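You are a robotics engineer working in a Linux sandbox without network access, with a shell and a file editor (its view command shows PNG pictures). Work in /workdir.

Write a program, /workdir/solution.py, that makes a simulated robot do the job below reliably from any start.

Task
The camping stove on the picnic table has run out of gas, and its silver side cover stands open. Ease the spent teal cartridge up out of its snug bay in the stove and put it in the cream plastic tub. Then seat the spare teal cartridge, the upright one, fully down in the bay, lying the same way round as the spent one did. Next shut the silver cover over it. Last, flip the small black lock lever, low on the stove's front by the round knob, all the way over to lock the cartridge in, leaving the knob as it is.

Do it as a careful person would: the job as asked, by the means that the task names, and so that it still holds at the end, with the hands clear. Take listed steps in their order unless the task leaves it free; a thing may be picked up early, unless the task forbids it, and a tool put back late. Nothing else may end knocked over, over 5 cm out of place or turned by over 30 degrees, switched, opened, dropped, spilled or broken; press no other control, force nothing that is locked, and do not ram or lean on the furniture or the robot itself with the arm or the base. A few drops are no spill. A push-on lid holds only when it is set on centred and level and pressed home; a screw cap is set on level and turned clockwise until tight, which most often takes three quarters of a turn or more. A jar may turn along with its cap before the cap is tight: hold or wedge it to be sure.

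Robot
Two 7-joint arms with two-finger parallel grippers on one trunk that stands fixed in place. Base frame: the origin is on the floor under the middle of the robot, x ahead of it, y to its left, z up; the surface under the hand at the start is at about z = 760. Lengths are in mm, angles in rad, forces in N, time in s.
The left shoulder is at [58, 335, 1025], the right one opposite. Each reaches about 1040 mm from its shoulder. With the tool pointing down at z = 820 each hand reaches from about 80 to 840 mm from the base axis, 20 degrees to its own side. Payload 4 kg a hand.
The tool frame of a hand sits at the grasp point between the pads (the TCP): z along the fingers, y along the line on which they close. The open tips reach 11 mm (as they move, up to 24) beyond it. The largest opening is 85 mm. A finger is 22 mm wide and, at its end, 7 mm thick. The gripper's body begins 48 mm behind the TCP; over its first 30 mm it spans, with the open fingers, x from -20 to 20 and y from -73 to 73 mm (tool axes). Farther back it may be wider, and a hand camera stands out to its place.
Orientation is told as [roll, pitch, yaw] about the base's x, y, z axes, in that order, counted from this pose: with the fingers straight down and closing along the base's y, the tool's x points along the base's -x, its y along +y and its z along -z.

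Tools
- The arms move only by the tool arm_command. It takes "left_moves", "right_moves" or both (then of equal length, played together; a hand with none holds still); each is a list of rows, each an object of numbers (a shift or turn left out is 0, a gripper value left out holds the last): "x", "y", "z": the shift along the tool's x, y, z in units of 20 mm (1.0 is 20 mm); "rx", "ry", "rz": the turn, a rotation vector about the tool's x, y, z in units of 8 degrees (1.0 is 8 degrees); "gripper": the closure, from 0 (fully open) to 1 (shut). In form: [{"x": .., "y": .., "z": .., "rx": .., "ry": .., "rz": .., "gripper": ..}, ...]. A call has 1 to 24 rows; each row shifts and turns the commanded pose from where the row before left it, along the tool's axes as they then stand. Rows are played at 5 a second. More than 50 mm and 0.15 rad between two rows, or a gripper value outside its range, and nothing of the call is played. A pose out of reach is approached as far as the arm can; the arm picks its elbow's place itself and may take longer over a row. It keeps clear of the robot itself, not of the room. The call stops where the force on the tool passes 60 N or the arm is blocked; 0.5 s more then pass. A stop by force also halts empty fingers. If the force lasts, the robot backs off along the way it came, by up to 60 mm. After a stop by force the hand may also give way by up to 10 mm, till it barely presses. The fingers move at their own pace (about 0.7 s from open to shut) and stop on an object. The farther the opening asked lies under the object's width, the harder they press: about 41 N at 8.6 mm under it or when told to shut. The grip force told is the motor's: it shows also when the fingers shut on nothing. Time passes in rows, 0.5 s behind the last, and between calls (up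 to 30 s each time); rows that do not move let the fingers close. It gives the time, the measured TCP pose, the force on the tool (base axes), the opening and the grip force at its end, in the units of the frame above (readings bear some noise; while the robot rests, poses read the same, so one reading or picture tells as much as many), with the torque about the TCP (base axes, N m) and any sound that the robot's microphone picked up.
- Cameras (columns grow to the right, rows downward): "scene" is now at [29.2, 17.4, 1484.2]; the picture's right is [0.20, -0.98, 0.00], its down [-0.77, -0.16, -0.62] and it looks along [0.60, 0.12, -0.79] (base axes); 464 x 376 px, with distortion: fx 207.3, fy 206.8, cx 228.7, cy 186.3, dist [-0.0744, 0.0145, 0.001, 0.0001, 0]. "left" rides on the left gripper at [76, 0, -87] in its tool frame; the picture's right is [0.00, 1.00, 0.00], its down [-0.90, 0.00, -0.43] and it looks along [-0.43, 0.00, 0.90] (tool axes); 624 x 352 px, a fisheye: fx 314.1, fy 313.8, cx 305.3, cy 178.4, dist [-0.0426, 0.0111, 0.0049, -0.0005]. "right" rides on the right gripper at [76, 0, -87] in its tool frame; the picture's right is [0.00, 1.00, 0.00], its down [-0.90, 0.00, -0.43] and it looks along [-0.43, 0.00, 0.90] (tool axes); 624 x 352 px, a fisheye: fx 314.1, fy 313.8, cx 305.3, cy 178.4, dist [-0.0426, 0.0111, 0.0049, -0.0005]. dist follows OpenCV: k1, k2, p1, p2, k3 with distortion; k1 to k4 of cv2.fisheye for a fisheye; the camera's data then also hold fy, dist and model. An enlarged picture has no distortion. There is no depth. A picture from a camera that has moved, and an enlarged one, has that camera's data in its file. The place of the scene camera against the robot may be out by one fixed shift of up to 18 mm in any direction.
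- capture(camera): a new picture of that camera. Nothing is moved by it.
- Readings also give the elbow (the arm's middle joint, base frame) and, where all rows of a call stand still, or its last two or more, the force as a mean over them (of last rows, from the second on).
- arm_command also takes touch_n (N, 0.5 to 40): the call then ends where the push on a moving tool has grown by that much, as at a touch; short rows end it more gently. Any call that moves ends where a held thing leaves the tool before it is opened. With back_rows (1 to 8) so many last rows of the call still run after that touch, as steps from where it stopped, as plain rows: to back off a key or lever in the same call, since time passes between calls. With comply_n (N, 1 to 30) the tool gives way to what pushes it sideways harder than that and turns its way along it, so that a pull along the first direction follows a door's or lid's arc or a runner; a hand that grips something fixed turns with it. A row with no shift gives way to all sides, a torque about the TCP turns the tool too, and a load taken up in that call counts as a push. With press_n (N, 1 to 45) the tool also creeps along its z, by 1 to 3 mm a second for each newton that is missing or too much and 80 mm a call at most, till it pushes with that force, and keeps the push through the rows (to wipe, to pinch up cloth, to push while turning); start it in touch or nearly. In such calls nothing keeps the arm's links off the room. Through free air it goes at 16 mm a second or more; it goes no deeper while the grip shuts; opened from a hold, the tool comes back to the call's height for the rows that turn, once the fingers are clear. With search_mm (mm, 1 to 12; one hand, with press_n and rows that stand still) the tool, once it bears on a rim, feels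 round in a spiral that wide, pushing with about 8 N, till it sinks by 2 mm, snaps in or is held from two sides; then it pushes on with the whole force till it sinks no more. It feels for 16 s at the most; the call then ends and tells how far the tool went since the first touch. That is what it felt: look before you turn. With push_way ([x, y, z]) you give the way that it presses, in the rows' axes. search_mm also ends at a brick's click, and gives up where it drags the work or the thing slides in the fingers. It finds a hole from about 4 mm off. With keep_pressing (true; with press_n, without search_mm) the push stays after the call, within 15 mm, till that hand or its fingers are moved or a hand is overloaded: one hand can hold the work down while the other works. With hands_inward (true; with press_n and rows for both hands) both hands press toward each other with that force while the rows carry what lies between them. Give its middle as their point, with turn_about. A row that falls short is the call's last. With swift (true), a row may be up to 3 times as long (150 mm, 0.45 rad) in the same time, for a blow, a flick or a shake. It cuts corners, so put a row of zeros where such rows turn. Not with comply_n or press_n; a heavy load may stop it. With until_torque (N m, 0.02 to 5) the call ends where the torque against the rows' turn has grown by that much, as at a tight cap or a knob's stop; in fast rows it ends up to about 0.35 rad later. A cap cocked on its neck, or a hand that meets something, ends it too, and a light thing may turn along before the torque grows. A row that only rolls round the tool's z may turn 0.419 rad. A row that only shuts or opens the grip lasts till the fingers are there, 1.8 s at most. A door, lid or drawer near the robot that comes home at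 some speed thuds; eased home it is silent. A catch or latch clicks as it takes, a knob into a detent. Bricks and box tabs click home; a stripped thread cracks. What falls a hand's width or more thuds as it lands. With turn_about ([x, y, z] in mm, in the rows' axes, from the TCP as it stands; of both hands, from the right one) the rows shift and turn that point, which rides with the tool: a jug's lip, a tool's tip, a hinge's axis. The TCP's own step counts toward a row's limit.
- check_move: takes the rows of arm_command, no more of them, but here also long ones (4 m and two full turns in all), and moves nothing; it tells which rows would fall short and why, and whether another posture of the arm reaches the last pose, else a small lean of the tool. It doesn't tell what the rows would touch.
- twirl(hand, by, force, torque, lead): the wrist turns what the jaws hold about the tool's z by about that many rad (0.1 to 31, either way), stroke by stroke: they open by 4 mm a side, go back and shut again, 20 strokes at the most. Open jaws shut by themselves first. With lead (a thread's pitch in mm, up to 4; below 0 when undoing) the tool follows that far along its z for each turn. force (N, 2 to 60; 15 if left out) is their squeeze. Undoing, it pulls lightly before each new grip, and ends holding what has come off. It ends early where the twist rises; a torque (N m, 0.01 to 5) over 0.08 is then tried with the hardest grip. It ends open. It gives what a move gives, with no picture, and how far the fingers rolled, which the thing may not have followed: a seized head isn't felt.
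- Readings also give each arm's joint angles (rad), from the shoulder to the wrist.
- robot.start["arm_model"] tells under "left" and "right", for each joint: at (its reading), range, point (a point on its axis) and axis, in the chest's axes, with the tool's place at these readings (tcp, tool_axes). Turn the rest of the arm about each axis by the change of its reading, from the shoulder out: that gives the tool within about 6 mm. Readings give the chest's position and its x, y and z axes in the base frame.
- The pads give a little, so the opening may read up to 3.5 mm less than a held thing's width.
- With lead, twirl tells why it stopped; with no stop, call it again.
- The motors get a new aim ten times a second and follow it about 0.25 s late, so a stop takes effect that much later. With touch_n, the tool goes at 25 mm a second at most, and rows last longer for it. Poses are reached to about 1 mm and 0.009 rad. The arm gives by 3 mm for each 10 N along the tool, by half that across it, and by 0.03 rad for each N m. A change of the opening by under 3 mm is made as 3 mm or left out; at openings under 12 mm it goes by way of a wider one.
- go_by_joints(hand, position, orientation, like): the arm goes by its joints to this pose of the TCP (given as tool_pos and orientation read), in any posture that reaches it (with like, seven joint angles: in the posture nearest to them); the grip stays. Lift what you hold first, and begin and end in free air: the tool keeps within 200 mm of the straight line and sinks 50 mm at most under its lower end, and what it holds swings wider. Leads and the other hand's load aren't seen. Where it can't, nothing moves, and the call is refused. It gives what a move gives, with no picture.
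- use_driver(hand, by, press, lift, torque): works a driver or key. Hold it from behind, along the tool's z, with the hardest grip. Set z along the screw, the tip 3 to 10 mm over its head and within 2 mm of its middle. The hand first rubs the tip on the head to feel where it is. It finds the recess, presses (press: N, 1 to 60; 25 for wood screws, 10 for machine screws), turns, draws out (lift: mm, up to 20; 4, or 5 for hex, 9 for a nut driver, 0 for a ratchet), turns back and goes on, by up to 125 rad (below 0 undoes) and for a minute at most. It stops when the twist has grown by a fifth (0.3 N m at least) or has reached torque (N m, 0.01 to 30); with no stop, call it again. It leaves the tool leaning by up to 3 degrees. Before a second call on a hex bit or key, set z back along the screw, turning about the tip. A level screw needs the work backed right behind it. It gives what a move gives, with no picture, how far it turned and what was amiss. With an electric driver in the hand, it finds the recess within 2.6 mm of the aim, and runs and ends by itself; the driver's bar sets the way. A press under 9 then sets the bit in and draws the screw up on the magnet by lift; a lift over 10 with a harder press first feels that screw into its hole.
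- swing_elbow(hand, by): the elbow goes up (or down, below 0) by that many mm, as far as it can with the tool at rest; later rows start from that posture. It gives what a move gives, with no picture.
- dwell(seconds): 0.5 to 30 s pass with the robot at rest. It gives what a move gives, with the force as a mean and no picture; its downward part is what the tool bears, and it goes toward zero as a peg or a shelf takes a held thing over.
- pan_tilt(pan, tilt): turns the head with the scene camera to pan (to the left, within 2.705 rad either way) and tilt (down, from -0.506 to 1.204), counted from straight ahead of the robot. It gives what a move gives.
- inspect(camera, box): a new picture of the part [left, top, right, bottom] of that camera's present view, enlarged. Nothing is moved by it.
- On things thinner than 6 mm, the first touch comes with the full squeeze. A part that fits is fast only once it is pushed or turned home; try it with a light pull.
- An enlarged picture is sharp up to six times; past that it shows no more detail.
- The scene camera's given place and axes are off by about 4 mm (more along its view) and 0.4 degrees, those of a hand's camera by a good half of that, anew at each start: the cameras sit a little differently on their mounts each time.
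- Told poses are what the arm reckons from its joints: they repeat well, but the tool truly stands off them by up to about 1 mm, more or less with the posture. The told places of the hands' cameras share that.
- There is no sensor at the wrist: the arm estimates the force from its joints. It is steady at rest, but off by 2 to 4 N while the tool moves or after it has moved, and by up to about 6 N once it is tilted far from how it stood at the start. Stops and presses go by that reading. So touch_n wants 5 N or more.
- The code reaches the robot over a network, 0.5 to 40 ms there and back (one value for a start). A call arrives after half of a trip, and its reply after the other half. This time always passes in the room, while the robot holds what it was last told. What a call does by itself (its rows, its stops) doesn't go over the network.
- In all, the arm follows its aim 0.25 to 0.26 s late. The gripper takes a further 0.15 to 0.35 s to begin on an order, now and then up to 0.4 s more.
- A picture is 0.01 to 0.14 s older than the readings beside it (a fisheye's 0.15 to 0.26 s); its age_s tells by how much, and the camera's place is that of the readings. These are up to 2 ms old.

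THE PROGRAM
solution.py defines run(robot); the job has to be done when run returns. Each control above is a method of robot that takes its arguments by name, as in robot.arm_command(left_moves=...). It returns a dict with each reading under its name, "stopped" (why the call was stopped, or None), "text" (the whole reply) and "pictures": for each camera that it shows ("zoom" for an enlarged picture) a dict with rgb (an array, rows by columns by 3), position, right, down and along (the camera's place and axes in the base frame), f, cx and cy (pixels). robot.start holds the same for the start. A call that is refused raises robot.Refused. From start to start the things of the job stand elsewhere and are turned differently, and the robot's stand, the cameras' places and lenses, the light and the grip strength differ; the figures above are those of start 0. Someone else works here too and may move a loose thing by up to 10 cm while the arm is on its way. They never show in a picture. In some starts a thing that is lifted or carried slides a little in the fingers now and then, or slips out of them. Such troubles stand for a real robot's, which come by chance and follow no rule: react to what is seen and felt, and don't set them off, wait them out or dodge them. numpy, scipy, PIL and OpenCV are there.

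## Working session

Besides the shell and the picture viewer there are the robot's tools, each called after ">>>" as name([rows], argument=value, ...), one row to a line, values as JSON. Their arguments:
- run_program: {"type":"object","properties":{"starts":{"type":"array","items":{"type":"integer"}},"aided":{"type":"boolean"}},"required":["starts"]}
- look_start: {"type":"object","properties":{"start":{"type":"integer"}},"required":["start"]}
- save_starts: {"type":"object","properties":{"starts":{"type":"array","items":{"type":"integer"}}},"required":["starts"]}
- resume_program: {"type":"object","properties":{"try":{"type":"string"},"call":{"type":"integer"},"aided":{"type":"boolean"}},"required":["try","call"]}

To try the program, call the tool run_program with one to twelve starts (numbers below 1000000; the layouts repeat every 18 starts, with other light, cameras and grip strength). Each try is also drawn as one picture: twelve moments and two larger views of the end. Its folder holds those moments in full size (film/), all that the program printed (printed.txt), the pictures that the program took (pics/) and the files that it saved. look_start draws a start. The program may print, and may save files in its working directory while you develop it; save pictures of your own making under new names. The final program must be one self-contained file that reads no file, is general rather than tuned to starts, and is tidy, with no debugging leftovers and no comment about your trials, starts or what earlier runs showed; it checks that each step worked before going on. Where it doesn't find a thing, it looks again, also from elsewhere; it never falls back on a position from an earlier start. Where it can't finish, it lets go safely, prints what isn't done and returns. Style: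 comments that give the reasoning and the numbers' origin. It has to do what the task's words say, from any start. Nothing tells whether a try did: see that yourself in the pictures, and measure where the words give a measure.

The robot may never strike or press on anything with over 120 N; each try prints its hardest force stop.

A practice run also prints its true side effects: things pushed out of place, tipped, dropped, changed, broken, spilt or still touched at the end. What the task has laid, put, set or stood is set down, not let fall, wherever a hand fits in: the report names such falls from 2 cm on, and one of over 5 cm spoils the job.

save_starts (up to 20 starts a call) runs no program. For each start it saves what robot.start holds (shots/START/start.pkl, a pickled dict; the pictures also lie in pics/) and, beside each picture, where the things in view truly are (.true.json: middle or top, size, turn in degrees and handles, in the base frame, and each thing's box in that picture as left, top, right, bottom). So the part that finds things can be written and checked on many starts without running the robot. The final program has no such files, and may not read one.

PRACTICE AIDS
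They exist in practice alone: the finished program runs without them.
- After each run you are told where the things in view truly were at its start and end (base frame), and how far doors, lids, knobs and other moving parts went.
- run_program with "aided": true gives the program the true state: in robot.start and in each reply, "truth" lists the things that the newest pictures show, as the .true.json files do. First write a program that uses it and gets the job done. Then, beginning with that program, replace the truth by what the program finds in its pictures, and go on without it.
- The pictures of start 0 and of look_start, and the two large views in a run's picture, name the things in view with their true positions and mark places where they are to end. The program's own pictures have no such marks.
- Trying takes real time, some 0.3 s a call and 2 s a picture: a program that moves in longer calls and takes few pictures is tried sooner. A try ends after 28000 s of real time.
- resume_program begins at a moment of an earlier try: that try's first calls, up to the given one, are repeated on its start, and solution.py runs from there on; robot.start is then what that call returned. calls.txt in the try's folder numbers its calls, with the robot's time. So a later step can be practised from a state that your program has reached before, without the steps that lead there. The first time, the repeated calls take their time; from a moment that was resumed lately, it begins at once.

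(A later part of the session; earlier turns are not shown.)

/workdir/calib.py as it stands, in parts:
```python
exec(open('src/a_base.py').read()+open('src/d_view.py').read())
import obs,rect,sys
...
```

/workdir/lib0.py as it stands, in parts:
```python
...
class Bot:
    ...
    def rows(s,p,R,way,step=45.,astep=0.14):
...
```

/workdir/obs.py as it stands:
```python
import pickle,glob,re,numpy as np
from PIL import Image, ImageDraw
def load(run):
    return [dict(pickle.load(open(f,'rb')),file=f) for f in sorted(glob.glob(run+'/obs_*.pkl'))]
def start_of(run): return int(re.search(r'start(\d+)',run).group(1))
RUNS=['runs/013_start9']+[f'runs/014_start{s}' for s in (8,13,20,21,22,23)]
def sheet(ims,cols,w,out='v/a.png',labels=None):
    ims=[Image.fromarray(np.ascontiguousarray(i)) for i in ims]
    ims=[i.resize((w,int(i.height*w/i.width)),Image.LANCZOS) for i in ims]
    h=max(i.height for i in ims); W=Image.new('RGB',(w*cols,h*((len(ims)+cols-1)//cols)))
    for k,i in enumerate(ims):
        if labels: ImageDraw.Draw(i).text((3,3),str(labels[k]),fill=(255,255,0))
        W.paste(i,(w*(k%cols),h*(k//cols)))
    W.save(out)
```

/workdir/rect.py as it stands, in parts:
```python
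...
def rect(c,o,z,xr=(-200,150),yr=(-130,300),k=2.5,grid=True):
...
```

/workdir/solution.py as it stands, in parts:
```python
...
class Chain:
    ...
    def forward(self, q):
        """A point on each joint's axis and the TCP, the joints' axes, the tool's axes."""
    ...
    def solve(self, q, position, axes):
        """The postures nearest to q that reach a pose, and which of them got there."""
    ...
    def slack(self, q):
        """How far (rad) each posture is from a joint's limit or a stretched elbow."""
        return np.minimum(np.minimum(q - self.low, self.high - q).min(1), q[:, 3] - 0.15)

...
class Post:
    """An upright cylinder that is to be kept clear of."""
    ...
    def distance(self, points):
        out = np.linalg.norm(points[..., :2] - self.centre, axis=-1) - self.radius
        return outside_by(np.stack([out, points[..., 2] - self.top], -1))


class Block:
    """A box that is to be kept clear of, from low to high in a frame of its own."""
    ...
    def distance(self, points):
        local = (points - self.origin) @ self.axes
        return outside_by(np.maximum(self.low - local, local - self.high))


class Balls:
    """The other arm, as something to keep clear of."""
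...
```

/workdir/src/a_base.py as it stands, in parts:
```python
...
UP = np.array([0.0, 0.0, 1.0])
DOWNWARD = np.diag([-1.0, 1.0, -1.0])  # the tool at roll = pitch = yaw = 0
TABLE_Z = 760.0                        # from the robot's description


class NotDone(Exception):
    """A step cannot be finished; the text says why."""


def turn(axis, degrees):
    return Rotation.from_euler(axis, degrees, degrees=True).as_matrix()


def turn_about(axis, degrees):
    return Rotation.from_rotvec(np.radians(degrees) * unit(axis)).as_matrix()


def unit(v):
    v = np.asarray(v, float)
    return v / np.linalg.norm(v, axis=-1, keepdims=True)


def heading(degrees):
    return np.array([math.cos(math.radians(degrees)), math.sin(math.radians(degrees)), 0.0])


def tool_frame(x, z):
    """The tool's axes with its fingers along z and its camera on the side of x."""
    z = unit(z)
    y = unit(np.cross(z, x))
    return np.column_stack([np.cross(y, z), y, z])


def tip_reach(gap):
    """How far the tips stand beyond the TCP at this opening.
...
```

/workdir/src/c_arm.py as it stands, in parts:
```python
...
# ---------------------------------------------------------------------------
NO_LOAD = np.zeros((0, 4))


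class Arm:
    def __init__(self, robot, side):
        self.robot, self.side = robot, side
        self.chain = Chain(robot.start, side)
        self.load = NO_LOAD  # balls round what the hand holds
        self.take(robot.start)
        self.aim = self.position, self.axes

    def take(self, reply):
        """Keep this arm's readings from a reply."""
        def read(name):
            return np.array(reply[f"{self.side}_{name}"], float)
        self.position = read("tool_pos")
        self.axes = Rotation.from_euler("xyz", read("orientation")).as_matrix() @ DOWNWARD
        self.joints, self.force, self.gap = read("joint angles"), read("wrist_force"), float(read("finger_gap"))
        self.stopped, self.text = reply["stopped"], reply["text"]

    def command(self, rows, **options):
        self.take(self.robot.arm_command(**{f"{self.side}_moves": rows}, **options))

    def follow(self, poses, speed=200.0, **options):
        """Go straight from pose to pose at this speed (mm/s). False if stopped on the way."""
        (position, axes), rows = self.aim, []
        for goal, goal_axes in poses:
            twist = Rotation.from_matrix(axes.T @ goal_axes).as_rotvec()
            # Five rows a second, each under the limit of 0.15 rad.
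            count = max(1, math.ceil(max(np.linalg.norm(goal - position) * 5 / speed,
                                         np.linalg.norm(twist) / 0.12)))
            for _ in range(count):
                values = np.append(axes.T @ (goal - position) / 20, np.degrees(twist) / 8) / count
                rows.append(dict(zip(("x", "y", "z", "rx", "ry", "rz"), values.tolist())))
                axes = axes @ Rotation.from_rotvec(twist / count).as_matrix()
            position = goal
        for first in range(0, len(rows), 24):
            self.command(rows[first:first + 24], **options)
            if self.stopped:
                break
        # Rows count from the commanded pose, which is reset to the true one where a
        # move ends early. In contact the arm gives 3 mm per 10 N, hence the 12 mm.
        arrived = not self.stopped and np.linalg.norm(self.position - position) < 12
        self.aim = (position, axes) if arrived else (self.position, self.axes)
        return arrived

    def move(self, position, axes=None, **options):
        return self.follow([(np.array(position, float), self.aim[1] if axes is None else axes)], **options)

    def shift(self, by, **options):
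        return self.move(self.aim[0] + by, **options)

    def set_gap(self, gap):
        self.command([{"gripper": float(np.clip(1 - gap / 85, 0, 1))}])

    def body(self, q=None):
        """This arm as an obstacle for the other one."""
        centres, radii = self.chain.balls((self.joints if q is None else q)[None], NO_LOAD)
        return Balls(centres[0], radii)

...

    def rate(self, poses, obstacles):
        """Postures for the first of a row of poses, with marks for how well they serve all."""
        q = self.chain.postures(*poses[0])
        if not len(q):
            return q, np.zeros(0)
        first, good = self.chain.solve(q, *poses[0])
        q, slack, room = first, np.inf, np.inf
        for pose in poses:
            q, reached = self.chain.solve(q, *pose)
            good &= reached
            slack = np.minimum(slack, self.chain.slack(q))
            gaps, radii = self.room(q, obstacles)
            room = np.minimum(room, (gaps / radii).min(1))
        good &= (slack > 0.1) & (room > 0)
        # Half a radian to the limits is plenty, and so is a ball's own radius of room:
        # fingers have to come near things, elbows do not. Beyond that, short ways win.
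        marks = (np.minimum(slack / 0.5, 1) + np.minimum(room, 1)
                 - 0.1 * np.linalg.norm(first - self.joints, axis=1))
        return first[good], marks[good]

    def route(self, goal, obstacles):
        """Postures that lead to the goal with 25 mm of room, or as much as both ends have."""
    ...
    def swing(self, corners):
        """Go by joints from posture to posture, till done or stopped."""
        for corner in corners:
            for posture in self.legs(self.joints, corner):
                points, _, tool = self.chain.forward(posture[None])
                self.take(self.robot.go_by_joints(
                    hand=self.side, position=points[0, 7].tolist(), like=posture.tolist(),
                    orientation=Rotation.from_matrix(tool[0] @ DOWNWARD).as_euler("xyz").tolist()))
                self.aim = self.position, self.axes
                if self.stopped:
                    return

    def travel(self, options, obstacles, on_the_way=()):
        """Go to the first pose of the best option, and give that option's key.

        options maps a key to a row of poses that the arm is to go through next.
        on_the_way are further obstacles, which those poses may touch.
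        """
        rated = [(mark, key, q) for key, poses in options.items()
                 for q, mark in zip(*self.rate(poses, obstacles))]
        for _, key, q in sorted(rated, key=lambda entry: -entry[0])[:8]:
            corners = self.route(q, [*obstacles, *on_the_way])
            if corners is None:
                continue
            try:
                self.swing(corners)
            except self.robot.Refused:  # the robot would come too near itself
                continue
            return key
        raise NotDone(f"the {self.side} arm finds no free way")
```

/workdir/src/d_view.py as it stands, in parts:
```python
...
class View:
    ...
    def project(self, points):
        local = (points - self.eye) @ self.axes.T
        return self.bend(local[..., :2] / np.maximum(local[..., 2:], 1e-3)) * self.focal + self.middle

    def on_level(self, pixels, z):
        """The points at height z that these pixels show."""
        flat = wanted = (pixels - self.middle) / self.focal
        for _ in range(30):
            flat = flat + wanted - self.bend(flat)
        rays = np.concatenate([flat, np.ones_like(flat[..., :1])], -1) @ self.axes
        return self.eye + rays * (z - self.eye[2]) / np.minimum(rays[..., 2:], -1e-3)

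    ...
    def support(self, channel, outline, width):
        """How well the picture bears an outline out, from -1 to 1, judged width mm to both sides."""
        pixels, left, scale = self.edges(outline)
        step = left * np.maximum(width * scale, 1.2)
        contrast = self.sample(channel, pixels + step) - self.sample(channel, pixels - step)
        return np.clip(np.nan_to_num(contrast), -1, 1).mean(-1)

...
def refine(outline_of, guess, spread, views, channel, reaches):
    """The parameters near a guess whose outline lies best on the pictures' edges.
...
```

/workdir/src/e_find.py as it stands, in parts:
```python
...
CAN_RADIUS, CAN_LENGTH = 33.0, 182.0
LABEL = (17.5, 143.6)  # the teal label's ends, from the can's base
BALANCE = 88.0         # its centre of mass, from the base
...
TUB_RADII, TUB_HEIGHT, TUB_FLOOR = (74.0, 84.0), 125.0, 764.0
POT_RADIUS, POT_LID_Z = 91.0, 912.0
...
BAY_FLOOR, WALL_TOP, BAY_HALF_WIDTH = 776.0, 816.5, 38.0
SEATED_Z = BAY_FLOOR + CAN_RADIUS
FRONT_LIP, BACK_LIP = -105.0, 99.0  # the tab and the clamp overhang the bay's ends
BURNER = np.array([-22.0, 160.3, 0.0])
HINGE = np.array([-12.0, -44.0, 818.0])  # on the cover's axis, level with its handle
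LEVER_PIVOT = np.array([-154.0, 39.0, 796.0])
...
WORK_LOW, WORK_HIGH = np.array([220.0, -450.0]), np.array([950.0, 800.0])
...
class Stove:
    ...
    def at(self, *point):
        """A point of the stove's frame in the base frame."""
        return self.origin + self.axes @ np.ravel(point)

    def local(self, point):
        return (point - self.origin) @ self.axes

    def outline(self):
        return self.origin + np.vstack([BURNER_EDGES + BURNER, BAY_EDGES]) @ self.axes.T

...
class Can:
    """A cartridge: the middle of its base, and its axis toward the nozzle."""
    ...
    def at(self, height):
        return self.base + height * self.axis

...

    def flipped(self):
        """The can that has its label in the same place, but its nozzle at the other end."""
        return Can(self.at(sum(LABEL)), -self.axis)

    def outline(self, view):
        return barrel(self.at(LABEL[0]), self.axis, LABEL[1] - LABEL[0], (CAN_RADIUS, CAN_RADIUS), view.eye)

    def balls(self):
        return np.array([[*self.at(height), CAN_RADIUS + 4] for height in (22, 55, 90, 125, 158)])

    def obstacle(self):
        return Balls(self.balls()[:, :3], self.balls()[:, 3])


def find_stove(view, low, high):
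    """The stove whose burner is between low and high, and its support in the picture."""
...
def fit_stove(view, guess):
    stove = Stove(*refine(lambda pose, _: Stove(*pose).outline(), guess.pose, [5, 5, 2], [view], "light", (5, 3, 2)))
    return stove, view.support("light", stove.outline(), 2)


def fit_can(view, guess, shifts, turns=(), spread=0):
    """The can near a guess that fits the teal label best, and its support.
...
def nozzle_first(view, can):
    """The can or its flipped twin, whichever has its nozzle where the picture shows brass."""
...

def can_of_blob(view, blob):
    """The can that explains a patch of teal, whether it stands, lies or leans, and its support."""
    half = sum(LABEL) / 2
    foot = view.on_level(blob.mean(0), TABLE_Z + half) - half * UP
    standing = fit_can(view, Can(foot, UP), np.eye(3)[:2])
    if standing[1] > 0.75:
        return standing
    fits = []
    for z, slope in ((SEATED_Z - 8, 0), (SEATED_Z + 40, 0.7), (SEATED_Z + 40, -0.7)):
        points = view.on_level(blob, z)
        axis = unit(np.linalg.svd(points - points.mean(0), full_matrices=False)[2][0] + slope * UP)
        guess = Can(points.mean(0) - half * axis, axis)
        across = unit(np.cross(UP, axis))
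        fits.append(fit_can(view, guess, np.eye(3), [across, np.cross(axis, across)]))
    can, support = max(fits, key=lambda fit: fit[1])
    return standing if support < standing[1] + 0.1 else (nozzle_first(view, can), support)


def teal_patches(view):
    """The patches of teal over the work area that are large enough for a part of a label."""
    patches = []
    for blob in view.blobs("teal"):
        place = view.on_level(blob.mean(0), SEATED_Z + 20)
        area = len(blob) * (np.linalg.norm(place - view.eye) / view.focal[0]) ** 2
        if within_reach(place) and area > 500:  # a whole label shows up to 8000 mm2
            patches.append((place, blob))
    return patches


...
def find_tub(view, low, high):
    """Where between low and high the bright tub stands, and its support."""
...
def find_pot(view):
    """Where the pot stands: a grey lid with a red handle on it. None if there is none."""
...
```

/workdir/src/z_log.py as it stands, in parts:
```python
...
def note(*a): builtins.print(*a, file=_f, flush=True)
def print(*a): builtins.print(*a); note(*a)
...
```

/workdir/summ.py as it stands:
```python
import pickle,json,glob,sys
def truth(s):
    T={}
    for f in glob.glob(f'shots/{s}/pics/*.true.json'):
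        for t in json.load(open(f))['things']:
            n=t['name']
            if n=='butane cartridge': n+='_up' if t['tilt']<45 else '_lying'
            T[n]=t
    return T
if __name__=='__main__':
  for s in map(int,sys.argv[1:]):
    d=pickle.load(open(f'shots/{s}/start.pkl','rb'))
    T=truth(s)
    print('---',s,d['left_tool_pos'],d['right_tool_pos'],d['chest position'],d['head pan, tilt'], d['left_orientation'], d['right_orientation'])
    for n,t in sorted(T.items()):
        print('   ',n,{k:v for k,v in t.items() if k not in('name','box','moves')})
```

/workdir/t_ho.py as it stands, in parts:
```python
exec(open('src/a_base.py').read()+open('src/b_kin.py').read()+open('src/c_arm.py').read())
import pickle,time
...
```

```bash
cd /workdir && cat > t_cal.py <<'E'
exec(''.join(open(f'src/{n}.py').read() for n in ('a_base','b_kin','d_view','e_find')))
import obs,rect,sys,time
from summ import truth
np.set_printoptions(precision=1,suppress=True,linewidth=180)
for r in obs.RUNS:
    s=obs.start_of(r); T=truth(s%18); o=rect.bay(s); V=[View(x['pic']) for x in obs.load(r)]
    tub=np.array(T['mixing tub']['centre']); sp=np.array(T['butane cartridge_up']['centre'])
    a,b=[find_stove(v,o+BURNER-120,o+BURNER+120)[0] for v in V[4:6]]
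    p=refine(lambda p,v:Stove(*p[:3]).outline()-p[3:]@v.axes,[*(a.pose+b.pose)/2,0,0,0],[5,5,2,3,3,3],V[4:6],'light',(6,4,2,2))
    st=Stove(*p[:3])
    for v in V[4:7]: v.eye=v.eye+p[3:]@v.axes
    g=Can(st.at(88,-5,SEATED_Z),-st.back)
    out=f'{s} {p[:3]-o} off {p[3:]}'
    for v in V[4:7]:
        c,m=fit_can(v,g,[st.back,st.left],[UP]); out+=f' {st.local(c.base)[:2]}{m:.2f}'
    s3,m=fit_stove(V[6],st); out+=f' side {s3.pose-st.pose}{m:.2f}'
    # scene: can alone
    c,m=fit_can(V[3],g,[st.back,st.left],spread=25); d=g.base-c.base
    ray=unit(g.middle-V[3].eye); d0=d-ray*(d@ray)
    d1=refine(lambda d,v:st.outline()-d,d0,[8,8,8],[V[3]],'light',(5,3,2,2))
    out+=f'\n     {m:.2f} {d0} {d1} {V[3].support("light",st.outline()-d1,2):.2f}'
    for d in (d0,d1):
        t,m=find_tub(V[1],tub-40,tub+40); e=V[1].eye.copy(); V[1].eye=e+d; V[2].eye=e+d
        t,m=find_tub(V[1],tub-40,tub+40); c,m2=fit_can(V[2],Can(sp-91*UP,UP),np.eye(3)[:2],spread=25); V[1].eye=e; V[2].eye=e
        out+=f' tub{(t-tub)[:2]} sp{(c.middle-sp)[:2]}'
    print(out)
E
python3 t_cal.py
```

```text
9 [ 0.5  0.7 -0.1] off [-0.3  2.5 -0.9] [88.2 -5.2]0.84 [88.3 -4.8]0.84 [88.8  1.1]0.68 side [-0.6  5.5 -0.5]0.65
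     0.80 [-5.6 11.5 -8.2] [  8.5   6.3 -22.5] 0.69 tub[-2.6  7.6] sp[2.2 7. ] tub[ 1.1 -6.7] sp[ 0.4 -4.1]
8 [ 0.7 -0.2  0.2] off [ 0.4  1.5 -2.8] [88.2 -5.4]0.85 [88.2 -5. ]0.86 [87.8 -6.5]0.70 side [ 0.  -0.7 -0.1]0.84
     0.82 [-7.3 -1.7 -4.7] [ -0.6  -1.6 -13.2] 0.89 tub[-2.1  2.9] sp[2.4 4. ] tub[ 1.2 -2.5] sp[ 0.9 -1.6]
13 [ 0.2 -0.2 -0.1] off [0.  2.1 3. ] [88.1 -5.3]0.86 [88.3 -4.9]0.88 [87.5 -0.5]0.66 side [-1.4  4.  -0. ]0.88
     0.81 [-0.5 11.8 -3.1] [ 12.3   8.1 -17.2] 0.70 tub[-5.   3.2] sp[-2.1  3.9] tub[-0.6 -4.3] sp[-4.7 -7.6]
20 [-0.5  0.1  0.1] off [1.  0.2 3.8] [88.2 -5.1]0.86 [87.8 -4.7]0.88 [86.9  0.1]0.68 side [-2.7  4.3 -0.3]0.88
     0.81 [-5.4 -2.2 -3.4] [  4.   -6.3 -15.3] 0.79 tub[-1.7  9.8] sp[4.3 7.7] tub[1.1 0.1] sp[ 1.6 -0.3]
21 [ 0.2 -0.2  0.3] off [-1.1  2.8  5.2] [88.  -4.9]0.85 [87.7 -4.7]0.86 [87.4 -4.3]0.69 side [-0.1  0.5 -0.1]0.80
     0.85 [-7.3  3.6 -6. ] [  3.2  -1.7 -20.8] 0.83 tub[1.1 9.4] sp[5.6 7.3] tub[ 3.9 -4.3] sp[ 2.1 -4.3]
22 [-0.9  0.1 -0.2] off [ 2.  -0.1  1.5] [88.3 -5.1]0.83 [87.5 -5.7]0.85 [85.6  1.5]0.68 side [-4.3  6.3 -0.4]0.63
     0.82 [-7.3 -1.2 -5.5] [  2.   -3.4 -14.7] 0.75 tub[-4.1  3.4] sp[0.5 4.8] tub[-0.3 -2.7] sp[ 0.1 -1.4]
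23 [0.5 0.1 0.1] off [ 2.1  0.9 -5.1] [88.  -5.5]0.85 [87.6 -5.1]0.87 [86.6 -1. ]0.68 side [-2.   3.  -0.2]0.88
     0.83 [-4.5  0.  -3.3] [  4.2  -2.1 -13.6] 0.80 tub[-2.2  4.8] sp[3.3 6. ] tub[ 1.6 -1.9] sp[ 1.7 -1.6]
```

```bash
cd /workdir
grep -h -o "stopped[^#]*" runs/0*/log.txt | cut -c1-110 | sed 's/[0-9.]\+/N/g' | sort | uniq -c | sort -rn | head; grep -h -i "stop\|heard" runs/011_start4/log.txt runs/009_start4/log.txt | cut -c1-220 | head -5; cat runs/011_start4/calls.txt | head -20 | cut -c1-200
```

```text
  #46 70.0 arm r 553.8 -123.9 837.8 o 9 0 -180 F 1.2 -0.8 0.2 gap 69.3 0 stops so far: 1, the hardest at 60 N  the force on the tool passed its limit at 60 N (the readings are from
  #47 72.1 arm r 553.7 -122.6 832.2 o 8 0 -180 F -0.1 -1.2 3.4 gap 70.0 0 stops so far: 1, the hardest at 60 N  the force on the tool changed by as much as was asked; the commanded 
  #48 72.8 arm r 553.8 -123.8 833.2 o 9 -1 -180 F 0.5 -0.4 2.5 gap 69.6 0 stops so far: 1, the hardest at 60 N
  #49 74.7 arm r 554.0 -121.9 834.1 o 9 0 -180 F -1.5 0.3 3.6 gap 62.7 21 stops so far: 1, the hardest at 60 N
  #50 76.8 arm r 554.2 -123.3 871.7 o 9 0 -179 F 0.4 -0.9 -4.7 gap 62.7 21 stops so far: 1, the hardest at 60 N
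1 9.6 s go_by_joints
2 9.6 s capture
3 10.7 s arm_command
4 11.9 s arm_command
5 12.8 s arm_command
6 15.1 s arm_command
7 15.8 s arm_command
8 17.4 s arm_command
9 19.6 s arm_command
10 23.1 s dwell
11 23.1 s capture
12 24.7 s arm_command
13 26.0 s arm_command
14 27.1 s arm_command
15 27.9 s arm_command
16 28.6 s arm_command
17 29.3 s arm_command
18 30.2 s arm_command
19 32.7 s arm_command
20 33.4 s arm_command
```

```bash
cd /workdir && python3 - <<'E'
import re
p='src/a_base.py'; s=open(p).read()
s=s.replace('''class NotDone(Exception):
    """A step cannot be finished; the text says why."""''','''class Setback(Exception):
    """A step did not work out; the text says why."""''')
s=s.replace('''TABLE_Z = 760.0                        # from the robot's description''','''FACING = np.diag([1.0, -1.0, -1.0])    # turned half round, so that its camera faces the robot
TABLE_Z = 760.0                        # from the robot's description''')
open(p,'w').write(s)

p='src/c_arm.py'; s=open(p).read()
s=s.replace('''NO_LOAD = np.zeros((0, 4))
''','''NO_LOAD = np.zeros((0, 4))
EMPTY_GAP = 55.0  # fingers closer than this have no cartridge between them
''')
s=s.replace('''        self.load = NO_LOAD  # balls round what the hand holds
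''','''        self.held = None  # the can in the hand, in the tool's frame
''')
s=s.replace('''        self.stopped, self.text = reply["stopped"], reply["text"]
''','''        self.stopped, self.text = reply["stopped"], reply["text"]
        if self.stopped:
            self.aim = self.position, self.axes  # the robot resets its commanded pose too
        if self.held is not None and (self.gap < EMPTY_GAP or "left the tool" in self.text):
            self.held = None
            raise Setback(f"the cartridge slipped out of the {self.side} hand")
''')
a=s.index('    def follow('); b=s.index('    def move(')
s=s[:a]+'''    def follow(self, poses, speed=200.0, touch=None):
        """Go straight from pose to pose at this speed (mm/s), or till a touch of so many N."""
        (position, axes), rows = self.aim, []
        for goal, goal_axes in poses:
            twist = Rotation.from_matrix(axes.T @ goal_axes).as_rotvec()
            # Five rows a second, each under the limit of 0.15 rad.
            count = max(1, math.ceil(max(np.linalg.norm(goal - position) * 5 / speed,
                                         np.linalg.norm(twist) / 0.12)))
            for _ in range(count):
                values = np.append(axes.T @ (goal - position) / 20, np.degrees(twist) / 8) / count
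                rows.append(dict(zip(("x", "y", "z", "rx", "ry", "rz"), values.tolist())))
                axes = axes @ Rotation.from_rotvec(twist / count).as_matrix()
            position = goal
        # Rows count from the commanded pose, not from the measured one.
        self.aim = position, axes
        for first in range(0, len(rows), 24):
            self.command(rows[first:first + 24], **({"touch_n": touch} if touch else {}))
            if self.stopped and touch:
                return
            if self.stopped:
                raise Setback(f"the {self.side} arm was stopped: {self.stopped}")
        # In contact the arm gives 3 mm per 10 N, so 18 mm at the force limit.
        if np.linalg.norm(self.position - position) > 18:
            self.aim = self.position, self.axes
            raise Setback(f"the {self.side} arm fell short")

'''+s[b:]
s=s.replace('''        return self.follow([(np.array(position, float), self.aim[1] if axes is None else axes)], **options)''','''        self.follow([(position, self.aim[1] if axes is None else axes)], **options)''')
s=s.replace('''        return self.move(self.aim[0] + by, **options)''','''        self.move(self.aim[0] + by, **options)''')
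a=s.index('    def body('); b=s.index('    def rate(')
s=s[:a]+'''    def body(self, shift=np.zeros(3)):
        """This arm as an obstacle for the other one."""
        centres, radii = self.chain.balls(self.joints[None], NO_LOAD)
        return Balls(centres[0] + shift, radii)

    def room(self, q, obstacles, load):
        """How far (mm) each ball is from the nearest obstacle in each posture, and the balls' radii."""
        centres, radii = self.chain.balls(q, load)
        return np.min([o.distance(centres) for o in obstacles], 0) - radii, radii

    def clearance(self, q, obstacles):
        return self.room(q, obstacles, NO_LOAD if self.held is None else self.held.balls())[0].min(1)

'''+s[b:]
s=s.replace("gaps, radii = self.room(q, obstacles)","gaps, radii = self.room(q, obstacles, NO_LOAD)")
s=s.replace('''        """Go by joints from posture to posture, till done or stopped."""''','''        """Go by joints from posture to posture."""''')
s=s.replace('''                if self.stopped:
                    return

    def travel''','''                if self.stopped:
                    raise Setback(f"the {self.side} arm was stopped: {self.stopped}")

    def travel''')
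s=s.replace("raise NotDone(","raise Setback(")
open(p,'w').write(s)

p='src/e_find.py'; s=open(p).read()
a=s.index('def can_of_blob('); b=s.index('def teal_patches(')
s=s[:a]+'''def fit_free_can(view, guess):
    across = unit(np.cross(UP, guess.axis))
    return fit_can(view, guess, np.eye(3), [across, np.cross(guess.axis, across)])


def can_of_blob(view, blob):
    """The can that explains a patch of teal, whether it stands, lies or leans, and its support."""
    half = sum(LABEL) / 2
    foot = view.on_level(blob.mean(0), TABLE_Z + half) - half * UP
    standing = fit_can(view, Can(foot, UP), np.eye(3)[:2])
    if standing[1] > 0.75:
        return standing

    def lying(z, slope):
        points = view.on_level(blob, z)
        axis = unit(np.linalg.svd(points - points.mean(0), full_matrices=False)[2][0] + slope * UP)
        return Can(points.mean(0) - half * axis, axis)

    # Only a hand's camera is near enough to tell a can's height and slope from its outline.
    level = lying((TABLE_Z + CAN_RADIUS + SEATED_Z) / 2, 0)
    if view.fisheye:
        fits = [fit_free_can(view, guess) for guess in (level, lying(SEATED_Z + 40, 0.7), lying(SEATED_Z + 40, -0.7))]
    else:
        fits = [fit_can(view, level, np.eye(3)[:2], [UP])]
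    can, support = max(fits, key=lambda fit: fit[1])
    return standing if support < standing[1] + 0.1 else (nozzle_first(view, can), support)


'''+s[b:]
s=s.replace('''    def flipped(self):''','''    def carried(self, position, axes):
        """This can, given in a tool's frame, in the base frame."""
        return Can(position + axes @ self.base, axes @ self.axis)

    def relative(self, position, axes):
        """This can in a tool's frame."""
        return Can((self.base - position) @ axes, self.axis @ axes)

    def flipped(self):''')
open(p,'w').write(s)
E
cat > src/f_job.py <<'E'
# ---------------------------------------------------------------------------
# The cameras.
# ---------------------------------------------------------------------------
class Eyes:
    """Takes pictures, and corrects the cameras' told places by what has been learnt about them."""

    def __init__(self, robot):
        self.robot = robot
        self.scene_shift = np.zeros(3)  # along the base's axes
        self.right_shift = np.zeros(3)  # along that camera's own axes

    def look(self, camera):
        self.robot.dwell(seconds=0.5)  # a picture may be a quarter of a second old
        view = View(self.robot.capture(camera=camera)["pictures"][camera])
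        view.eye += {"scene": self.scene_shift, "right": self.right_shift @ view.axes, "left": 0}[camera]
        return view

    def zoom(self, whole, point, radius):
        """The part of the scene camera's view that is within radius mm of a point, enlarged."""
        half = radius * whole.focal[0] / np.linalg.norm(point - whole.eye)
        middle = np.clip(whole.project(point), half, whole.size - half)
        box = np.append(middle - half, middle + half).astype(int).tolist()
        view = View(self.robot.inspect(camera="scene", box=box)["pictures"]["zoom"])
        view.eye += self.scene_shift
        return view

    def sweep(self):
        """Views of the scene camera: as the head is, then with it turned, for as long as more are wanted."""
        yield self.look("scene")
        for pan in (0.8, -0.3, 0.3):
            self.robot.pan_tilt(pan=pan, tilt=0.9)
            yield self.look("scene")


# ---------------------------------------------------------------------------
# Grips. The bay leaves 10 mm beside a can and a finger is 7 mm thick, so there
# the right hand can only pinch it with its tips. That is too weak to carry or
# turn it, so the left hand takes it over with a deep grip.
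# ---------------------------------------------------------------------------
def deep_grip(height, lean):
    """A can in the tool's frame, held that far from its base by a hand that leans toward the nozzle.

    With the can's axis 10 mm beyond the TCP the tips are 7 mm past its widest part.
    """
    axis = turn("y", lean) @ [1, 0, 0]
    return Can([0, 0, 10] - height * axis, axis)


def hand_pose(grip, can, toward):
    """The tool's pose that has this can in this grip, the fingers pointing round it toward that side."""
    axes = tool_frame(toward, can.axis) @ tool_frame([0, 0, 1], grip.axis).T
    return can.base - axes @ grip.base, axes


def sides(can):
    """The directions that fingers can come from, by their angle round the can."""
    first = heading(0) if can.upright else -UP
    return {angle: turn_about(can.axis, angle) @ first for angle in range(-180, 180, 15)}


def backed(pose, by):
    return pose[0] - by * pose[1][:, 2], pose[1]


# A lean of 35 degrees keeps the hand off the tub's rim with the can upright, and
# off the valve housing with the can level. Held at 120 mm, a can stands on the
# tub's floor with the hand over the rim, and there is room for the right fingers
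# at its balance point. The spare is held nearer that point, so that it turns less.
# The further grips are for a can that has come to lie awkwardly.
TUB_GRIPS = (deep_grip(120, 35), deep_grip(133, 35), deep_grip(115, 10))
BAY_GRIPS = (deep_grip(108, 35), deep_grip(133, 35), deep_grip(108, 10))

PINCH_GAP = 69.0   # 1.5 mm of play on both sides of the can
PINCH_ROLL = 5.0   # degrees: one tip is 6 mm down beside the can when the other meets the wall
PINCH_LIFT = 45.0  # frees the can's middle from the walls, and is no far fall
SLOT_SIDE = CAN_RADIUS - BAY_HALF_WIDTH  # y of a can that lies against the right wall
BASE_X = (FRONT_LIP + BACK_LIP + CAN_LENGTH) / 2  # x of the base of a can midway between the lips

# Where the right hand looks at the stove from (stove's frame): from above, with
# the camera before the bay and behind it, and from the cover's side.
FRONT_VIEW = np.array([-50, 0, 1010]), DOWNWARD
BACK_VIEW = np.array([25, 0, 1010]), FACING
SIDE_VIEW = np.array([25, -150, 1010]), turn("x", 45) @ FACING

# The table, the things at its far end, the robot's own stand and its mast.
ROOM = [Block([250, -900, 600], [2000, 900, TABLE_Z]), Block([980, -900, 600], [2000, 900, 1100]),
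        Block([-150, -420, 850], [130, 420, 900]), Post([0, 0], 45, 1600)]
# Till the things are found, the arms stay over the tallest of them.
UNKNOWN = Block([250, -900, 600], [2000, 900, 980])


# ---------------------------------------------------------------------------
# The job.
# ---------------------------------------------------------------------------
class Job:
    def __init__(self, robot):
        self.eyes = Eyes(robot)
        self.left, self.right = Arm(robot, "left"), Arm(robot, "right")
        self.stove = self.tub = self.pot = None
        self.cans = {}  # "spent" and "spare": where each was last seen at rest
        self.surveyed = False

    # ---- Getting about ----
    def obstacles(self, arm, *but):
        """All that an arm has to keep clear of, but for the things named."""
        things = {"arm": [(self.right if arm is self.left else self.left).body()], "room": ROOM}
        if not self.surveyed:
            things["unknown"] = [UNKNOWN]
        else:
            things.update({name: [can.obstacle()] for name, can in self.cans.items()})
            things["stove"] = self.stove.obstacles()
            things["tub"] = [Post(self.tub, TUB_RADII[1] + 2, TABLE_Z + TUB_HEIGHT)]
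            # The pot's handles stand out by 30 mm to the sides and 40 mm over the lid.
            things["pot"] = [] if self.pot is None else [Post(self.pot, POT_RADIUS + 31, POT_LID_Z + 40)]
        return [obstacle for name, parts in things.items() if name not in but for obstacle in parts]

    def park(self, *arms):
        """Put arms out to the sides, where they hide nothing from the scene camera."""
        for arm in arms:
            place = np.array([330, 620 if arm is self.left else -620, 1150])
            if np.linalg.norm(arm.position - place) > 10:
                arm.travel({yaw: [(place, turn("z", yaw) @ DOWNWARD)] for yaw in range(0, 360, 30)},
                           self.obstacles(arm))

    def withdraw(self, arm):
        """Draw a hand that is down among the things back from them; an empty one then opens."""
        if arm.position[2] < 950:
            arm.shift(90 * UP if arm.held else -80 * arm.axes[:, 2], speed=80)
        if arm.held is None and arm.gap < 83:
            arm.set_gap(85)

    def on_stove(self, position, axes):
        return self.stove.at(position), self.stove.axes @ axes

    def view_from(self, viewpoint):
        self.right.travel({0: [self.on_stove(*viewpoint)]}, self.obstacles(self.right))
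        return self.eyes.look("right")

    # ---- Finding the things ----
    def survey(self):
        """Find all things, and learn how the right hand's and the scene camera really sit."""
        self.eyes.scene_shift = self.eyes.right_shift = np.zeros(3)
        self.park(self.left, self.right)
        for whole in self.eyes.sweep():
            self.tub, support = find_tub(whole, WORK_LOW, WORK_HIGH)
            fits = sorted((can_of_blob(whole, blob) for _, blob in teal_patches(whole)), key=lambda fit: fit[1])
            self.cans = {"spare" if can.upright else "spent": can for can, _ in fits}
            if support > 0.6 and len(self.cans) == 2:
                break
        else:
            raise Setback("the tub and the two cartridges are not all in view")
        self.stove = Stove(*self.cans["spent"].middle[:2], 0)
        close_up = self.eyes.zoom(whole, self.stove.at(0, 100, WALL_TOP), 260)
        self.measure_stove()
        spent = self.cans["spent"] = self.look_into_bay()
        if spent is None:
            raise Setback("there is no cartridge in the bay")

        # The scene camera is off by as much as it sees the can and the stove out of place.
        seen, _ = fit_can(close_up, spent, np.eye(3)[:2], spread=25)
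        ray, error = unit(spent.middle - close_up.eye), spent.base - seen.base
        shift = refine(lambda by, _: self.stove.outline() - by, error - (error @ ray) * ray, [8, 8, 8],
                       [close_up], "light", (5, 3, 2, 2))
        if np.linalg.norm(shift) > 40:  # 18 mm and the mount's play would not explain that
            raise Setback("the stove has been moved")
        self.eyes.scene_shift = shift
        whole.eye += shift
        self.pot = find_pot(whole)
        self.see_tub(whole)
        self.surveyed = True

    def measure_stove(self):
        """Fit the stove to two views from opposite sides, in which the camera's own error is opposite too."""
        views, poses = [], []
        for viewpoint in (FRONT_VIEW, BACK_VIEW):
            views.append(self.view_from(viewpoint))
            self.see_stove(views[-1])
            poses.append(self.stove.pose)
        if np.linalg.norm(poses[0] - poses[1]) > 18:
            raise Setback("the stove has been moved")
        fit = refine(lambda values, view: Stove(*values[:3]).outline() - values[3:] @ view.axes,
                     [*np.mean(poses, 0), 0, 0, 0], [5, 5, 2, 3, 3, 3], views, "light", (6, 4, 2, 2))
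        self.stove, self.eyes.right_shift = Stove(*fit[:3]), fit[3:]

    def see_stove(self, view):
        """Bring the stove's place up to date; it is loose, so it is sought 130 mm around."""
        stove, support = fit_stove(view, self.stove)
        if support < 0.65:
            burner = self.stove.at(BURNER)
            stove, support = max((stove, support), find_stove(view, burner - 130, burner + 130), key=lambda fit: fit[1])
        note('stove', stove.pose - self.stove.pose, round(support, 2))
        if support < 0.4:
            raise Setback("the stove is not in view")
        self.stove = stove

    def see_tub(self, view):
        self.tub, support = max(find_tub(view, self.tub - 130, self.tub + 130), (self.tub, 0.45), key=lambda fit: fit[1])
        note('tub', self.tub, round(support, 2))
        return support > 0.45

    def look_into_bay(self):
        """The can that is in or on the bay, if there is one."""
        view = self.view_from(BACK_VIEW)
        self.see_stove(view)
        seated = Can(self.stove.at(BASE_X, 0, SEATED_Z), -self.stove.back)
        can, support = fit_can(view, seated, [self.stove.back, self.stove.left], spread=20)
        note('bay', self.stove.local(can.base), round(support, 2))
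        if support > 0.7:
            return nozzle_first(view, can)
        return self.can_near(view, seated.middle, 130)

    def can_near(self, view, point, radius):
        """The can that is seen best within a radius of a point, if there is one."""
        fits = [can_of_blob(view, blob) for _, blob in teal_patches(view)]
        note('near', [(can.middle, can.axis, round(support, 2)) for can, support in fits])
        fits = [fit for fit in fits if fit[1] > 0.35 and np.linalg.norm(fit[0].middle - point) < radius]
        return max(fits, key=lambda fit: fit[1])[0] if fits else None

    def in_bay(self, can):
        x, y, z = self.stove.local(can.middle)
        return abs(x) < 40 and abs(y) < 9 and abs(z - SEATED_Z) < 5 and abs(can.axis[2]) < 0.07

    def in_tub(self, can):
        return np.linalg.norm((can.middle - self.tub)[:2]) < TUB_RADII[1] - 15

    def locate(self, name):
        """Find a can anew: it may have been moved, have fallen or have just been put down."""
        last = self.cans[name]
        other = self.cans["spare" if name == "spent" else "spent"]
        self.park(self.left)
        can = self.look_into_bay() if np.abs(self.stove.local(last.middle)[:2]).max() < 150 else None
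        if can is None:
            self.park(self.right)
            for view in self.eyes.sweep():
                # The two cans look alike; the other one is within 10 cm of where it was.
                found = [one for one in self.cans_on_table(view) if np.linalg.norm(one.middle - other.middle)
                         > min(110, np.linalg.norm(one.middle - last.middle))]
                if found:
                    can = found[0]
                    break
            else:
                raise Setback(f"the {name} cartridge is not in view")
            if np.abs(self.stove.local(can.middle)[:2]).max() < 70:
                can = self.look_into_bay() or can
        self.cans[name] = can
        note('located', name, can.middle, can.axis)
        return can

    def cans_on_table(self, view):
        """The cans in a view of the scene camera, those that are seen best first."""
        self.see_tub(view)
        pot = find_pot(view)
        self.pot = self.pot if pot is None else pot
        fits = []
        for _, blob in teal_patches(view):
            # Of a can in the tub only the label's upper part shows, about level with the rim.
            standing = Can(view.on_level(blob.mean(0), TABLE_Z + TUB_HEIGHT - 10) * [1, 1, 0] + TUB_FLOOR * UP, UP)
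            fits.append((standing, 0.5) if self.in_tub(standing) else can_of_blob(view, blob))
        note('table', [(can.middle, can.axis, round(support, 2)) for can, support in fits])
        return [can for can, support in sorted(fits, key=lambda fit: -fit[1]) if support > 0.25]

    def see_grip(self, view):
        """Bring up to date how the can sits in the left hand: it slides and swivels between the pads."""
        left = self.left
        x, y, z = left.axes.T
        can, support = fit_can(view, left.held.carried(left.position, left.axes), [x, z], [y], spread=25)
        grip = can.relative(left.position, left.axes)
        note('grip', grip.middle, round(math.degrees(math.asin(-grip.axis[2])), 1), round(support, 2), 'was', left.held.middle)
        # Its axis has to pass between the pads.
        if support < 0.35 or np.linalg.norm(np.cross(grip.base, grip.axis)) > 25:
            raise Setback("the cartridge in the hand is not in view")
        left.held = grip
        return can

    # ---- Taking a can up ----
    def take(self, name, grips):
        """Get a can into the left hand and lift it clear."""
        can = self.cans[name]
        if self.in_bay(can):
            self.lift_out(name, grips[0])
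        else:
            self.pick_up(name, grips)
        self.left.shift(25 * UP, speed=50)
        self.left.shift(85 * UP, speed=120)

    def grasp_options(self, can, grip, back):
        poses = {angle: hand_pose(grip, can, toward) for angle, toward in sides(can).items()}
        return {angle: [backed(pose, back), pose] for angle, pose in poses.items()}

    def close_on(self, pose, grip):
        """Bring the open left hand the last of the way and shut it on the can."""
        self.left.move(*pose, touch=10)
        if np.linalg.norm(self.left.position - pose[0]) > 6:
            raise Setback("the left hand met something before it was round the cartridge")
        self.left.set_gap(0)
        if not 60 < self.left.gap < 70:
            self.left.set_gap(85)
            raise Setback("the left hand missed the cartridge")
        self.left.held = grip

    def pick_up(self, name, grips):
        """Take a can that stands or lies in the open. Its place is checked twice on the way in."""
        left, can = self.left, self.cans[name]
        obstacles = self.obstacles(left, name)
        for grip in grips:
            options = self.grasp_options(can, grip, 170)  # outside a can that is 10 cm nearer than thought
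            if left.choices(options, obstacles):
                break
        angle = left.travel(options, obstacles, [can.obstacle()])
        for back, allowed in ((70, 30), (45, 8)):
            view = self.eyes.look("left")
            seen, support = fit_can(view, can, np.eye(3)[:2], spread=15) if can.upright else fit_free_can(view, can)
            note('pick', seen.middle, seen.axis, round(support, 2))
            seen = nozzle_first(view, seen) if support > 0.6 and not can.upright else seen
            seen = seen if support > 0.6 else self.can_near(view, can.middle, 150)
            if seen is None:
                raise Setback(f"the {name} cartridge is not where it was")
            moved = np.linalg.norm(seen.balls() - can.balls(), axis=1).max()
            can = self.cans[name] = seen
            if moved > allowed:
                raise Elsewhere(f"the {name} cartridge has been moved")
            pose = hand_pose(grip, can, sides(can)[angle])
            left.move(*backed(pose, back), speed=120)
        self.close_on(pose, grip)

    def pinch(self, can):
        """Pinch a can in the bay with the right fingertips. Gives the can as they then have it."""
        right, stove = self.right, self.stove
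        axes = stove.axes @ turn("x", -PINCH_ROLL) @ FACING
        along = stove.local(can.at(BALANCE))[0]
        # The slot beside the can is 3 mm wider than the finger, so nearby places are tried too.
        for aside in (0, -1.5, 1.5, -3):
            balance = stove.at(along, SLOT_SIDE + aside, SEATED_Z)
            goal = balance - (tip_reach(PINCH_GAP) + 4) * axes[:, 2]  # the walls stop the tips 4 mm short
            if right.gap > PINCH_GAP + 5:
                right.move(goal + 45 * UP, axes)
            right.move(goal + 10 * UP, touch=10)
            if right.stopped:
                raise Setback("the right hand met something over the bay")
            right.set_gap(PINCH_GAP)  # rolls the can to the right wall
            right.move(goal - 5 * UP, speed=12, touch=10)
            note('pinch', aside, right.position - goal)
            # A tip that has landed on the left wall stops 6 mm early.
            if right.position[2] < goal[2] + 4:
                break
        else:
            raise Setback("the fingers do not get down beside the cartridge")
        right.shift(UP)  # the tips reach out as they close
        right.set_gap(0)
        if not 60 < right.gap < 68:
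            raise Setback("the right hand missed the cartridge")
        return Can(balance - BALANCE * can.axis, can.axis)

    def lift_out(self, name, grip):
        """Ease a can out of the bay with the right hand and pass it to the left one."""
        left, right = self.left, self.right
        can = self.pinch(self.cans[name])
        down = right.aim[0]
        # It goes up midway between the lips, so that neither end catches.
        slide = (BASE_X - CAN_LENGTH / 2 - self.stove.local(can.middle)[0]) * self.stove.back
        lifted = can.moved(slide + PINCH_LIFT * UP)
        try:
            # The left hand waits close by, so that the pinch has to hold only briefly.
            options = self.grasp_options(lifted, grip, 50)
            angle = left.travel(options, self.obstacles(left, name, "arm") + [right.body(slide + PINCH_LIFT * UP)],
                                [right.body(), can.obstacle()])
            right.held = can.relative(right.position, right.axes)
            right.follow([(down + slide + rise * UP, right.aim[1]) for rise in (2, PINCH_LIFT)], speed=25)
            self.close_on(options[angle][1], grip)
        except Setback:
            self.withdraw(left)
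            if right.held:
                right.move(down + slide, touch=10)
            raise
        finally:
            right.held = None
            right.set_gap(80)
        right.shift(100 * UP, speed=120)
        right.set_gap(85)
        right.travel({0: [self.on_stove(*SIDE_VIEW)]}, self.obstacles(right, name) + [lifted.obstacle()])

    # ---- Putting a can down ----
    def upright_pose(self, foot, z, angle):
        """The left hand's pose that has its can upright over a place, with the base at height z."""
        return hand_pose(self.left.held, Can([foot[0], foot[1], z], UP), heading(angle))

    def release(self, name, gap):
        """Let go of the can, which now stands or lies, and draw the left hand back."""
        left = self.left
        self.cans[name], left.held = left.held.carried(left.position, left.axes), None
        left.set_gap(gap)
        left.shift(-90 * left.axes[:, 2], speed=80)
        self.withdraw(left)

    def stand_in_tub(self):
        left = self.left
        over = TABLE_Z + TUB_HEIGHT + 50  # room for a can that has slid down in the fingers
        for _ in range(5):
            options = {angle: [self.upright_pose(self.tub, z, angle) for z in (over, TUB_FLOOR)]
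                       for angle in range(-180, 180, 15)}
            angle = left.travel(options, self.obstacles(left, "spent", "tub"), self.obstacles(left, "spent"))
            # From here the left camera sees only the can; the scene camera sees it and the tub.
            whole = self.eyes.look("scene")
            self.see_grip(self.eyes.zoom(whole, left.position - 30 * UP, 150))
            before = self.tub
            if not self.see_tub(whole):
                raise Setback("the tub is not in view")
            if np.linalg.norm(self.tub - before) < 20:
                break
        else:
            raise Setback("the tub does not stay in place")
        left.move(*self.upright_pose(self.tub, TABLE_Z + TUB_HEIGHT + 20, angle), speed=80)
        left.move(*self.upright_pose(self.tub, TUB_FLOOR - 20, angle), touch=8)
        note('floor', left.held.carried(left.position, left.axes).base, left.force)
        if left.held.carried(left.position, left.axes).base[2] > TUB_FLOOR + 25:
            left.move(*self.upright_pose(self.tub, over, angle), speed=80)
            raise Setback("the cartridge met something before the tub's floor")
        left.shift(1.5 * UP)
        self.release("spent", 85)

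    def laying_pose(self, rise):
        """The left hand's pose that has the can's base that far over the bay's floor.

        The fingers do not fit into the bay, so the nozzle is raised just so far
        that they stay over its walls. The base passes the clamp's lip at 6 mm.
        """
        for slope in np.radians(np.arange(5, 30, 0.5)):
            base = self.stove.at(BACK_LIP - 6 - CAN_RADIUS * math.sin(slope), 0, BAY_FLOOR + CAN_RADIUS * math.cos(slope))
            axis = math.sin(slope) * UP - math.cos(slope) * self.stove.back
            position, axes = hand_pose(self.left.held, Can(base, axis), -UP)
            # The lower corner of a tip, which is 22 mm wide.
            if position[2] + tip_reach(2 * CAN_RADIUS) * axes[2, 2] - 11 * abs(axes[2, 0]) > WALL_TOP:
                break
        return position + rise * UP, axes

    def lay_in_bay(self):
        left, right = self.left, self.right
        right.travel({0: [self.on_stove(*SIDE_VIEW)]}, self.obstacles(right, "spare"))
        # 120 mm up, a can that has swivelled by 20 degrees still clears the clamp.
        left.travel({0: [self.laying_pose(120), self.laying_pose(0)]},
                    self.obstacles(left, "spare", "stove"), self.stove.obstacles())
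        for rise in (80, 75):
            view = self.eyes.look("right")
            self.see_stove(view)
            self.see_grip(view)
            left.move(*self.laying_pose(rise), speed=80)
        goal = self.laying_pose(0)[0]
        left.move(goal - 6 * UP, touch=8)
        left.shift(1.5 * UP)
        can = self.see_grip(self.eyes.look("right"))
        # The can will tip over the lowest point of its base, which so becomes the base's place.
        x, _, z = self.stove.local(can.base - CAN_RADIUS * unit(UP - can.axis[2] * can.axis))
        note('laid', left.position - goal, x, z, can.axis)
        if left.position[2] > goal[2] + 8 or z > BAY_FLOOR + 12 or abs(x - BASE_X) > 20:
            left.shift(100 * UP, speed=60)
            raise Setback("the cartridge's base did not go into the bay")
        left.shift((BASE_X - x) * self.stove.back, touch=8)
        self.release("spare", 78)

    # ---- Pressing with the shut right fingertips ----
    def tip_pose(self, tip, axes):
        """The pose that puts the shut fingertips at a point of the stove's frame."""
        return backed(self.on_stove(tip, axes), tip_reach(0))

    def tip_height(self):
        return self.right.position[2] + tip_reach(0) * self.right.axes[2, 2]

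    def press(self, tip, axes, travel):
        """Press from above on a part that gives by up to travel mm and then stops, with the tips at tip."""
        right = self.right
        right.move(*self.tip_pose(tip + (travel + 12) * UP, axes), speed=80)
        right.move(*self.tip_pose(tip - 9 * UP, axes), speed=15, touch=14)
        met = right.stopped
        # A stiff part takes up to 40 N. The arm is a spring of 10 N to 3 mm, so these
        # steps come to 30 and 50 N at the stop.
        for beyond in (9, 15):
            if 2.5 < self.tip_height() - tip[2] < travel + 3:
                right.move(*self.tip_pose(tip - beyond * UP, axes), speed=15)
        short = self.tip_height() - tip[2]
        note('press', short, met, right.force)
        right.move(*self.tip_pose(tip + (travel + 45) * UP, axes), speed=80)
        return met and abs(short) < 3

    # ---- The steps. Each starts from what it sees, so that it can be tried again. ----
    def bin_spent(self):
        if self.left.held is None:
            if self.in_tub(self.locate("spent")):
                return
            self.take("spent", TUB_GRIPS)
        self.stand_in_tub()
        if not self.in_tub(self.locate("spent")):
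            raise Setback("the spent cartridge is not in the tub")

    def seat_spare(self):
        def seated():
            can = self.locate("spare")
            return self.in_bay(can) and can.axis @ self.stove.back < 0

        if self.left.held is not None or not seated():
            if self.left.held is None:
                self.take("spare", BAY_GRIPS)
            self.lay_in_bay()
            if not seated():
                raise Setback("the spare cartridge does not lie in the bay")
        self.right.set_gap(0)
        if not self.press(self.stove.local(self.cans["spare"].middle) * [1, 1, 0] + (SEATED_Z + CAN_RADIUS) * UP, FACING, 10):
            raise Setback("the spare cartridge is not fully down")

    def shut_cover(self):
        """Push the cover over from outside, on an arc round its hinge, and press it down."""
        right = self.right
        self.see_stove(self.view_from(BACK_VIEW))
        right.set_gap(0)
        # The cover stands at 115 degrees; its outer face is met at about 150, 80 mm from the hinge.
        outside = HINGE + [0, -100, 45]
        arc = [HINGE + turn("x", angle) @ [0, 80, 0] for angle in range(145, 35, -10)]
        right.move(*self.tip_pose(outside + 100 * UP, FACING))
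        right.move(*self.tip_pose(outside + 45 * UP, FACING), speed=80)
        right.move(*self.tip_pose(outside, FACING), touch=10)
        if right.stopped:
            raise Setback("the right hand met something beside the cover")
        right.follow([self.tip_pose(tip, FACING) for tip in arc], speed=50)
        if not self.press(COVER_PRESS, FACING, 12):
            raise Setback("the cover is not shut")

    def lock(self):
        """Press the lever's end down to its stop."""
        right = self.right
        self.see_stove(self.view_from(FRONT_VIEW))
        right.set_gap(0)
        # Leaning 15 degrees, the hand stays off the housing over the lever.
        axes = turn("y", -15) @ DOWNWARD
        right.move(*self.tip_pose(LEVER_PRESS + 110 * UP, axes))
        if not self.press(LEVER_PRESS, axes, 20):
            raise Setback("the lever has not gone over")

    def attempt(self, step):
        """Try a step, and again after a setback. True if it has worked."""
        for _ in range(7):
            try:
                self.withdraw(self.left)
                self.withdraw(self.right)
                step()
                return True
            except Setback as setback:
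                print(f"Setback: {setback}.")
        return False


class Elsewhere(Setback):
    pass


COVER_PRESS = np.array([-12.0, 22.0, 851.4])
LEVER_PRESS = LEVER_PIVOT + [-21, 1, -3.7]


def run(robot):
    job = Job(robot)
    steps = [("find the things", job.survey), ("put the spent cartridge in the tub", job.bin_spent),
             ("seat the spare cartridge", job.seat_spare), ("shut the cover", job.shut_cover),
             ("flip the lock lever", job.lock)]
    while steps and job.attempt(steps[0][1]):
        del steps[0]
    job.attempt(lambda: job.park(job.left, job.right))
    print("Not done: " + "; ".join(name for name, _ in steps) + "." if steps else "Done.")
E
python3 - <<'E'
p='/workdir/src/c_arm.py'; s=open(p).read()
a=s.index('    def travel(')
s=s[:a]+'''    def choices(self, options, obstacles):
        """The best few ways to take one of the options, each as its key and its first posture.

        options maps a key to a row of poses that the arm is to go through next.
        """
        rated = [(mark, key, q) for key, poses in options.items()
                 for q, mark in zip(*self.rate(poses, obstacles))]
        return [entry[1:] for entry in sorted(rated, key=lambda entry: -entry[0])[:8]]

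    def travel(self, options, obstacles, on_the_way=()):
        """Go to the first pose of the best option, and give that option's key.

        on_the_way are further obstacles, which the options' poses may touch.
        """
        for key, q in self.choices(options, obstacles):
            corners = self.route(q, [*obstacles, *on_the_way])
            if corners is None:
                continue
            try:
                self.swing(corners)
            except self.robot.Refused:  # the robot would come too near itself
                continue
            return key
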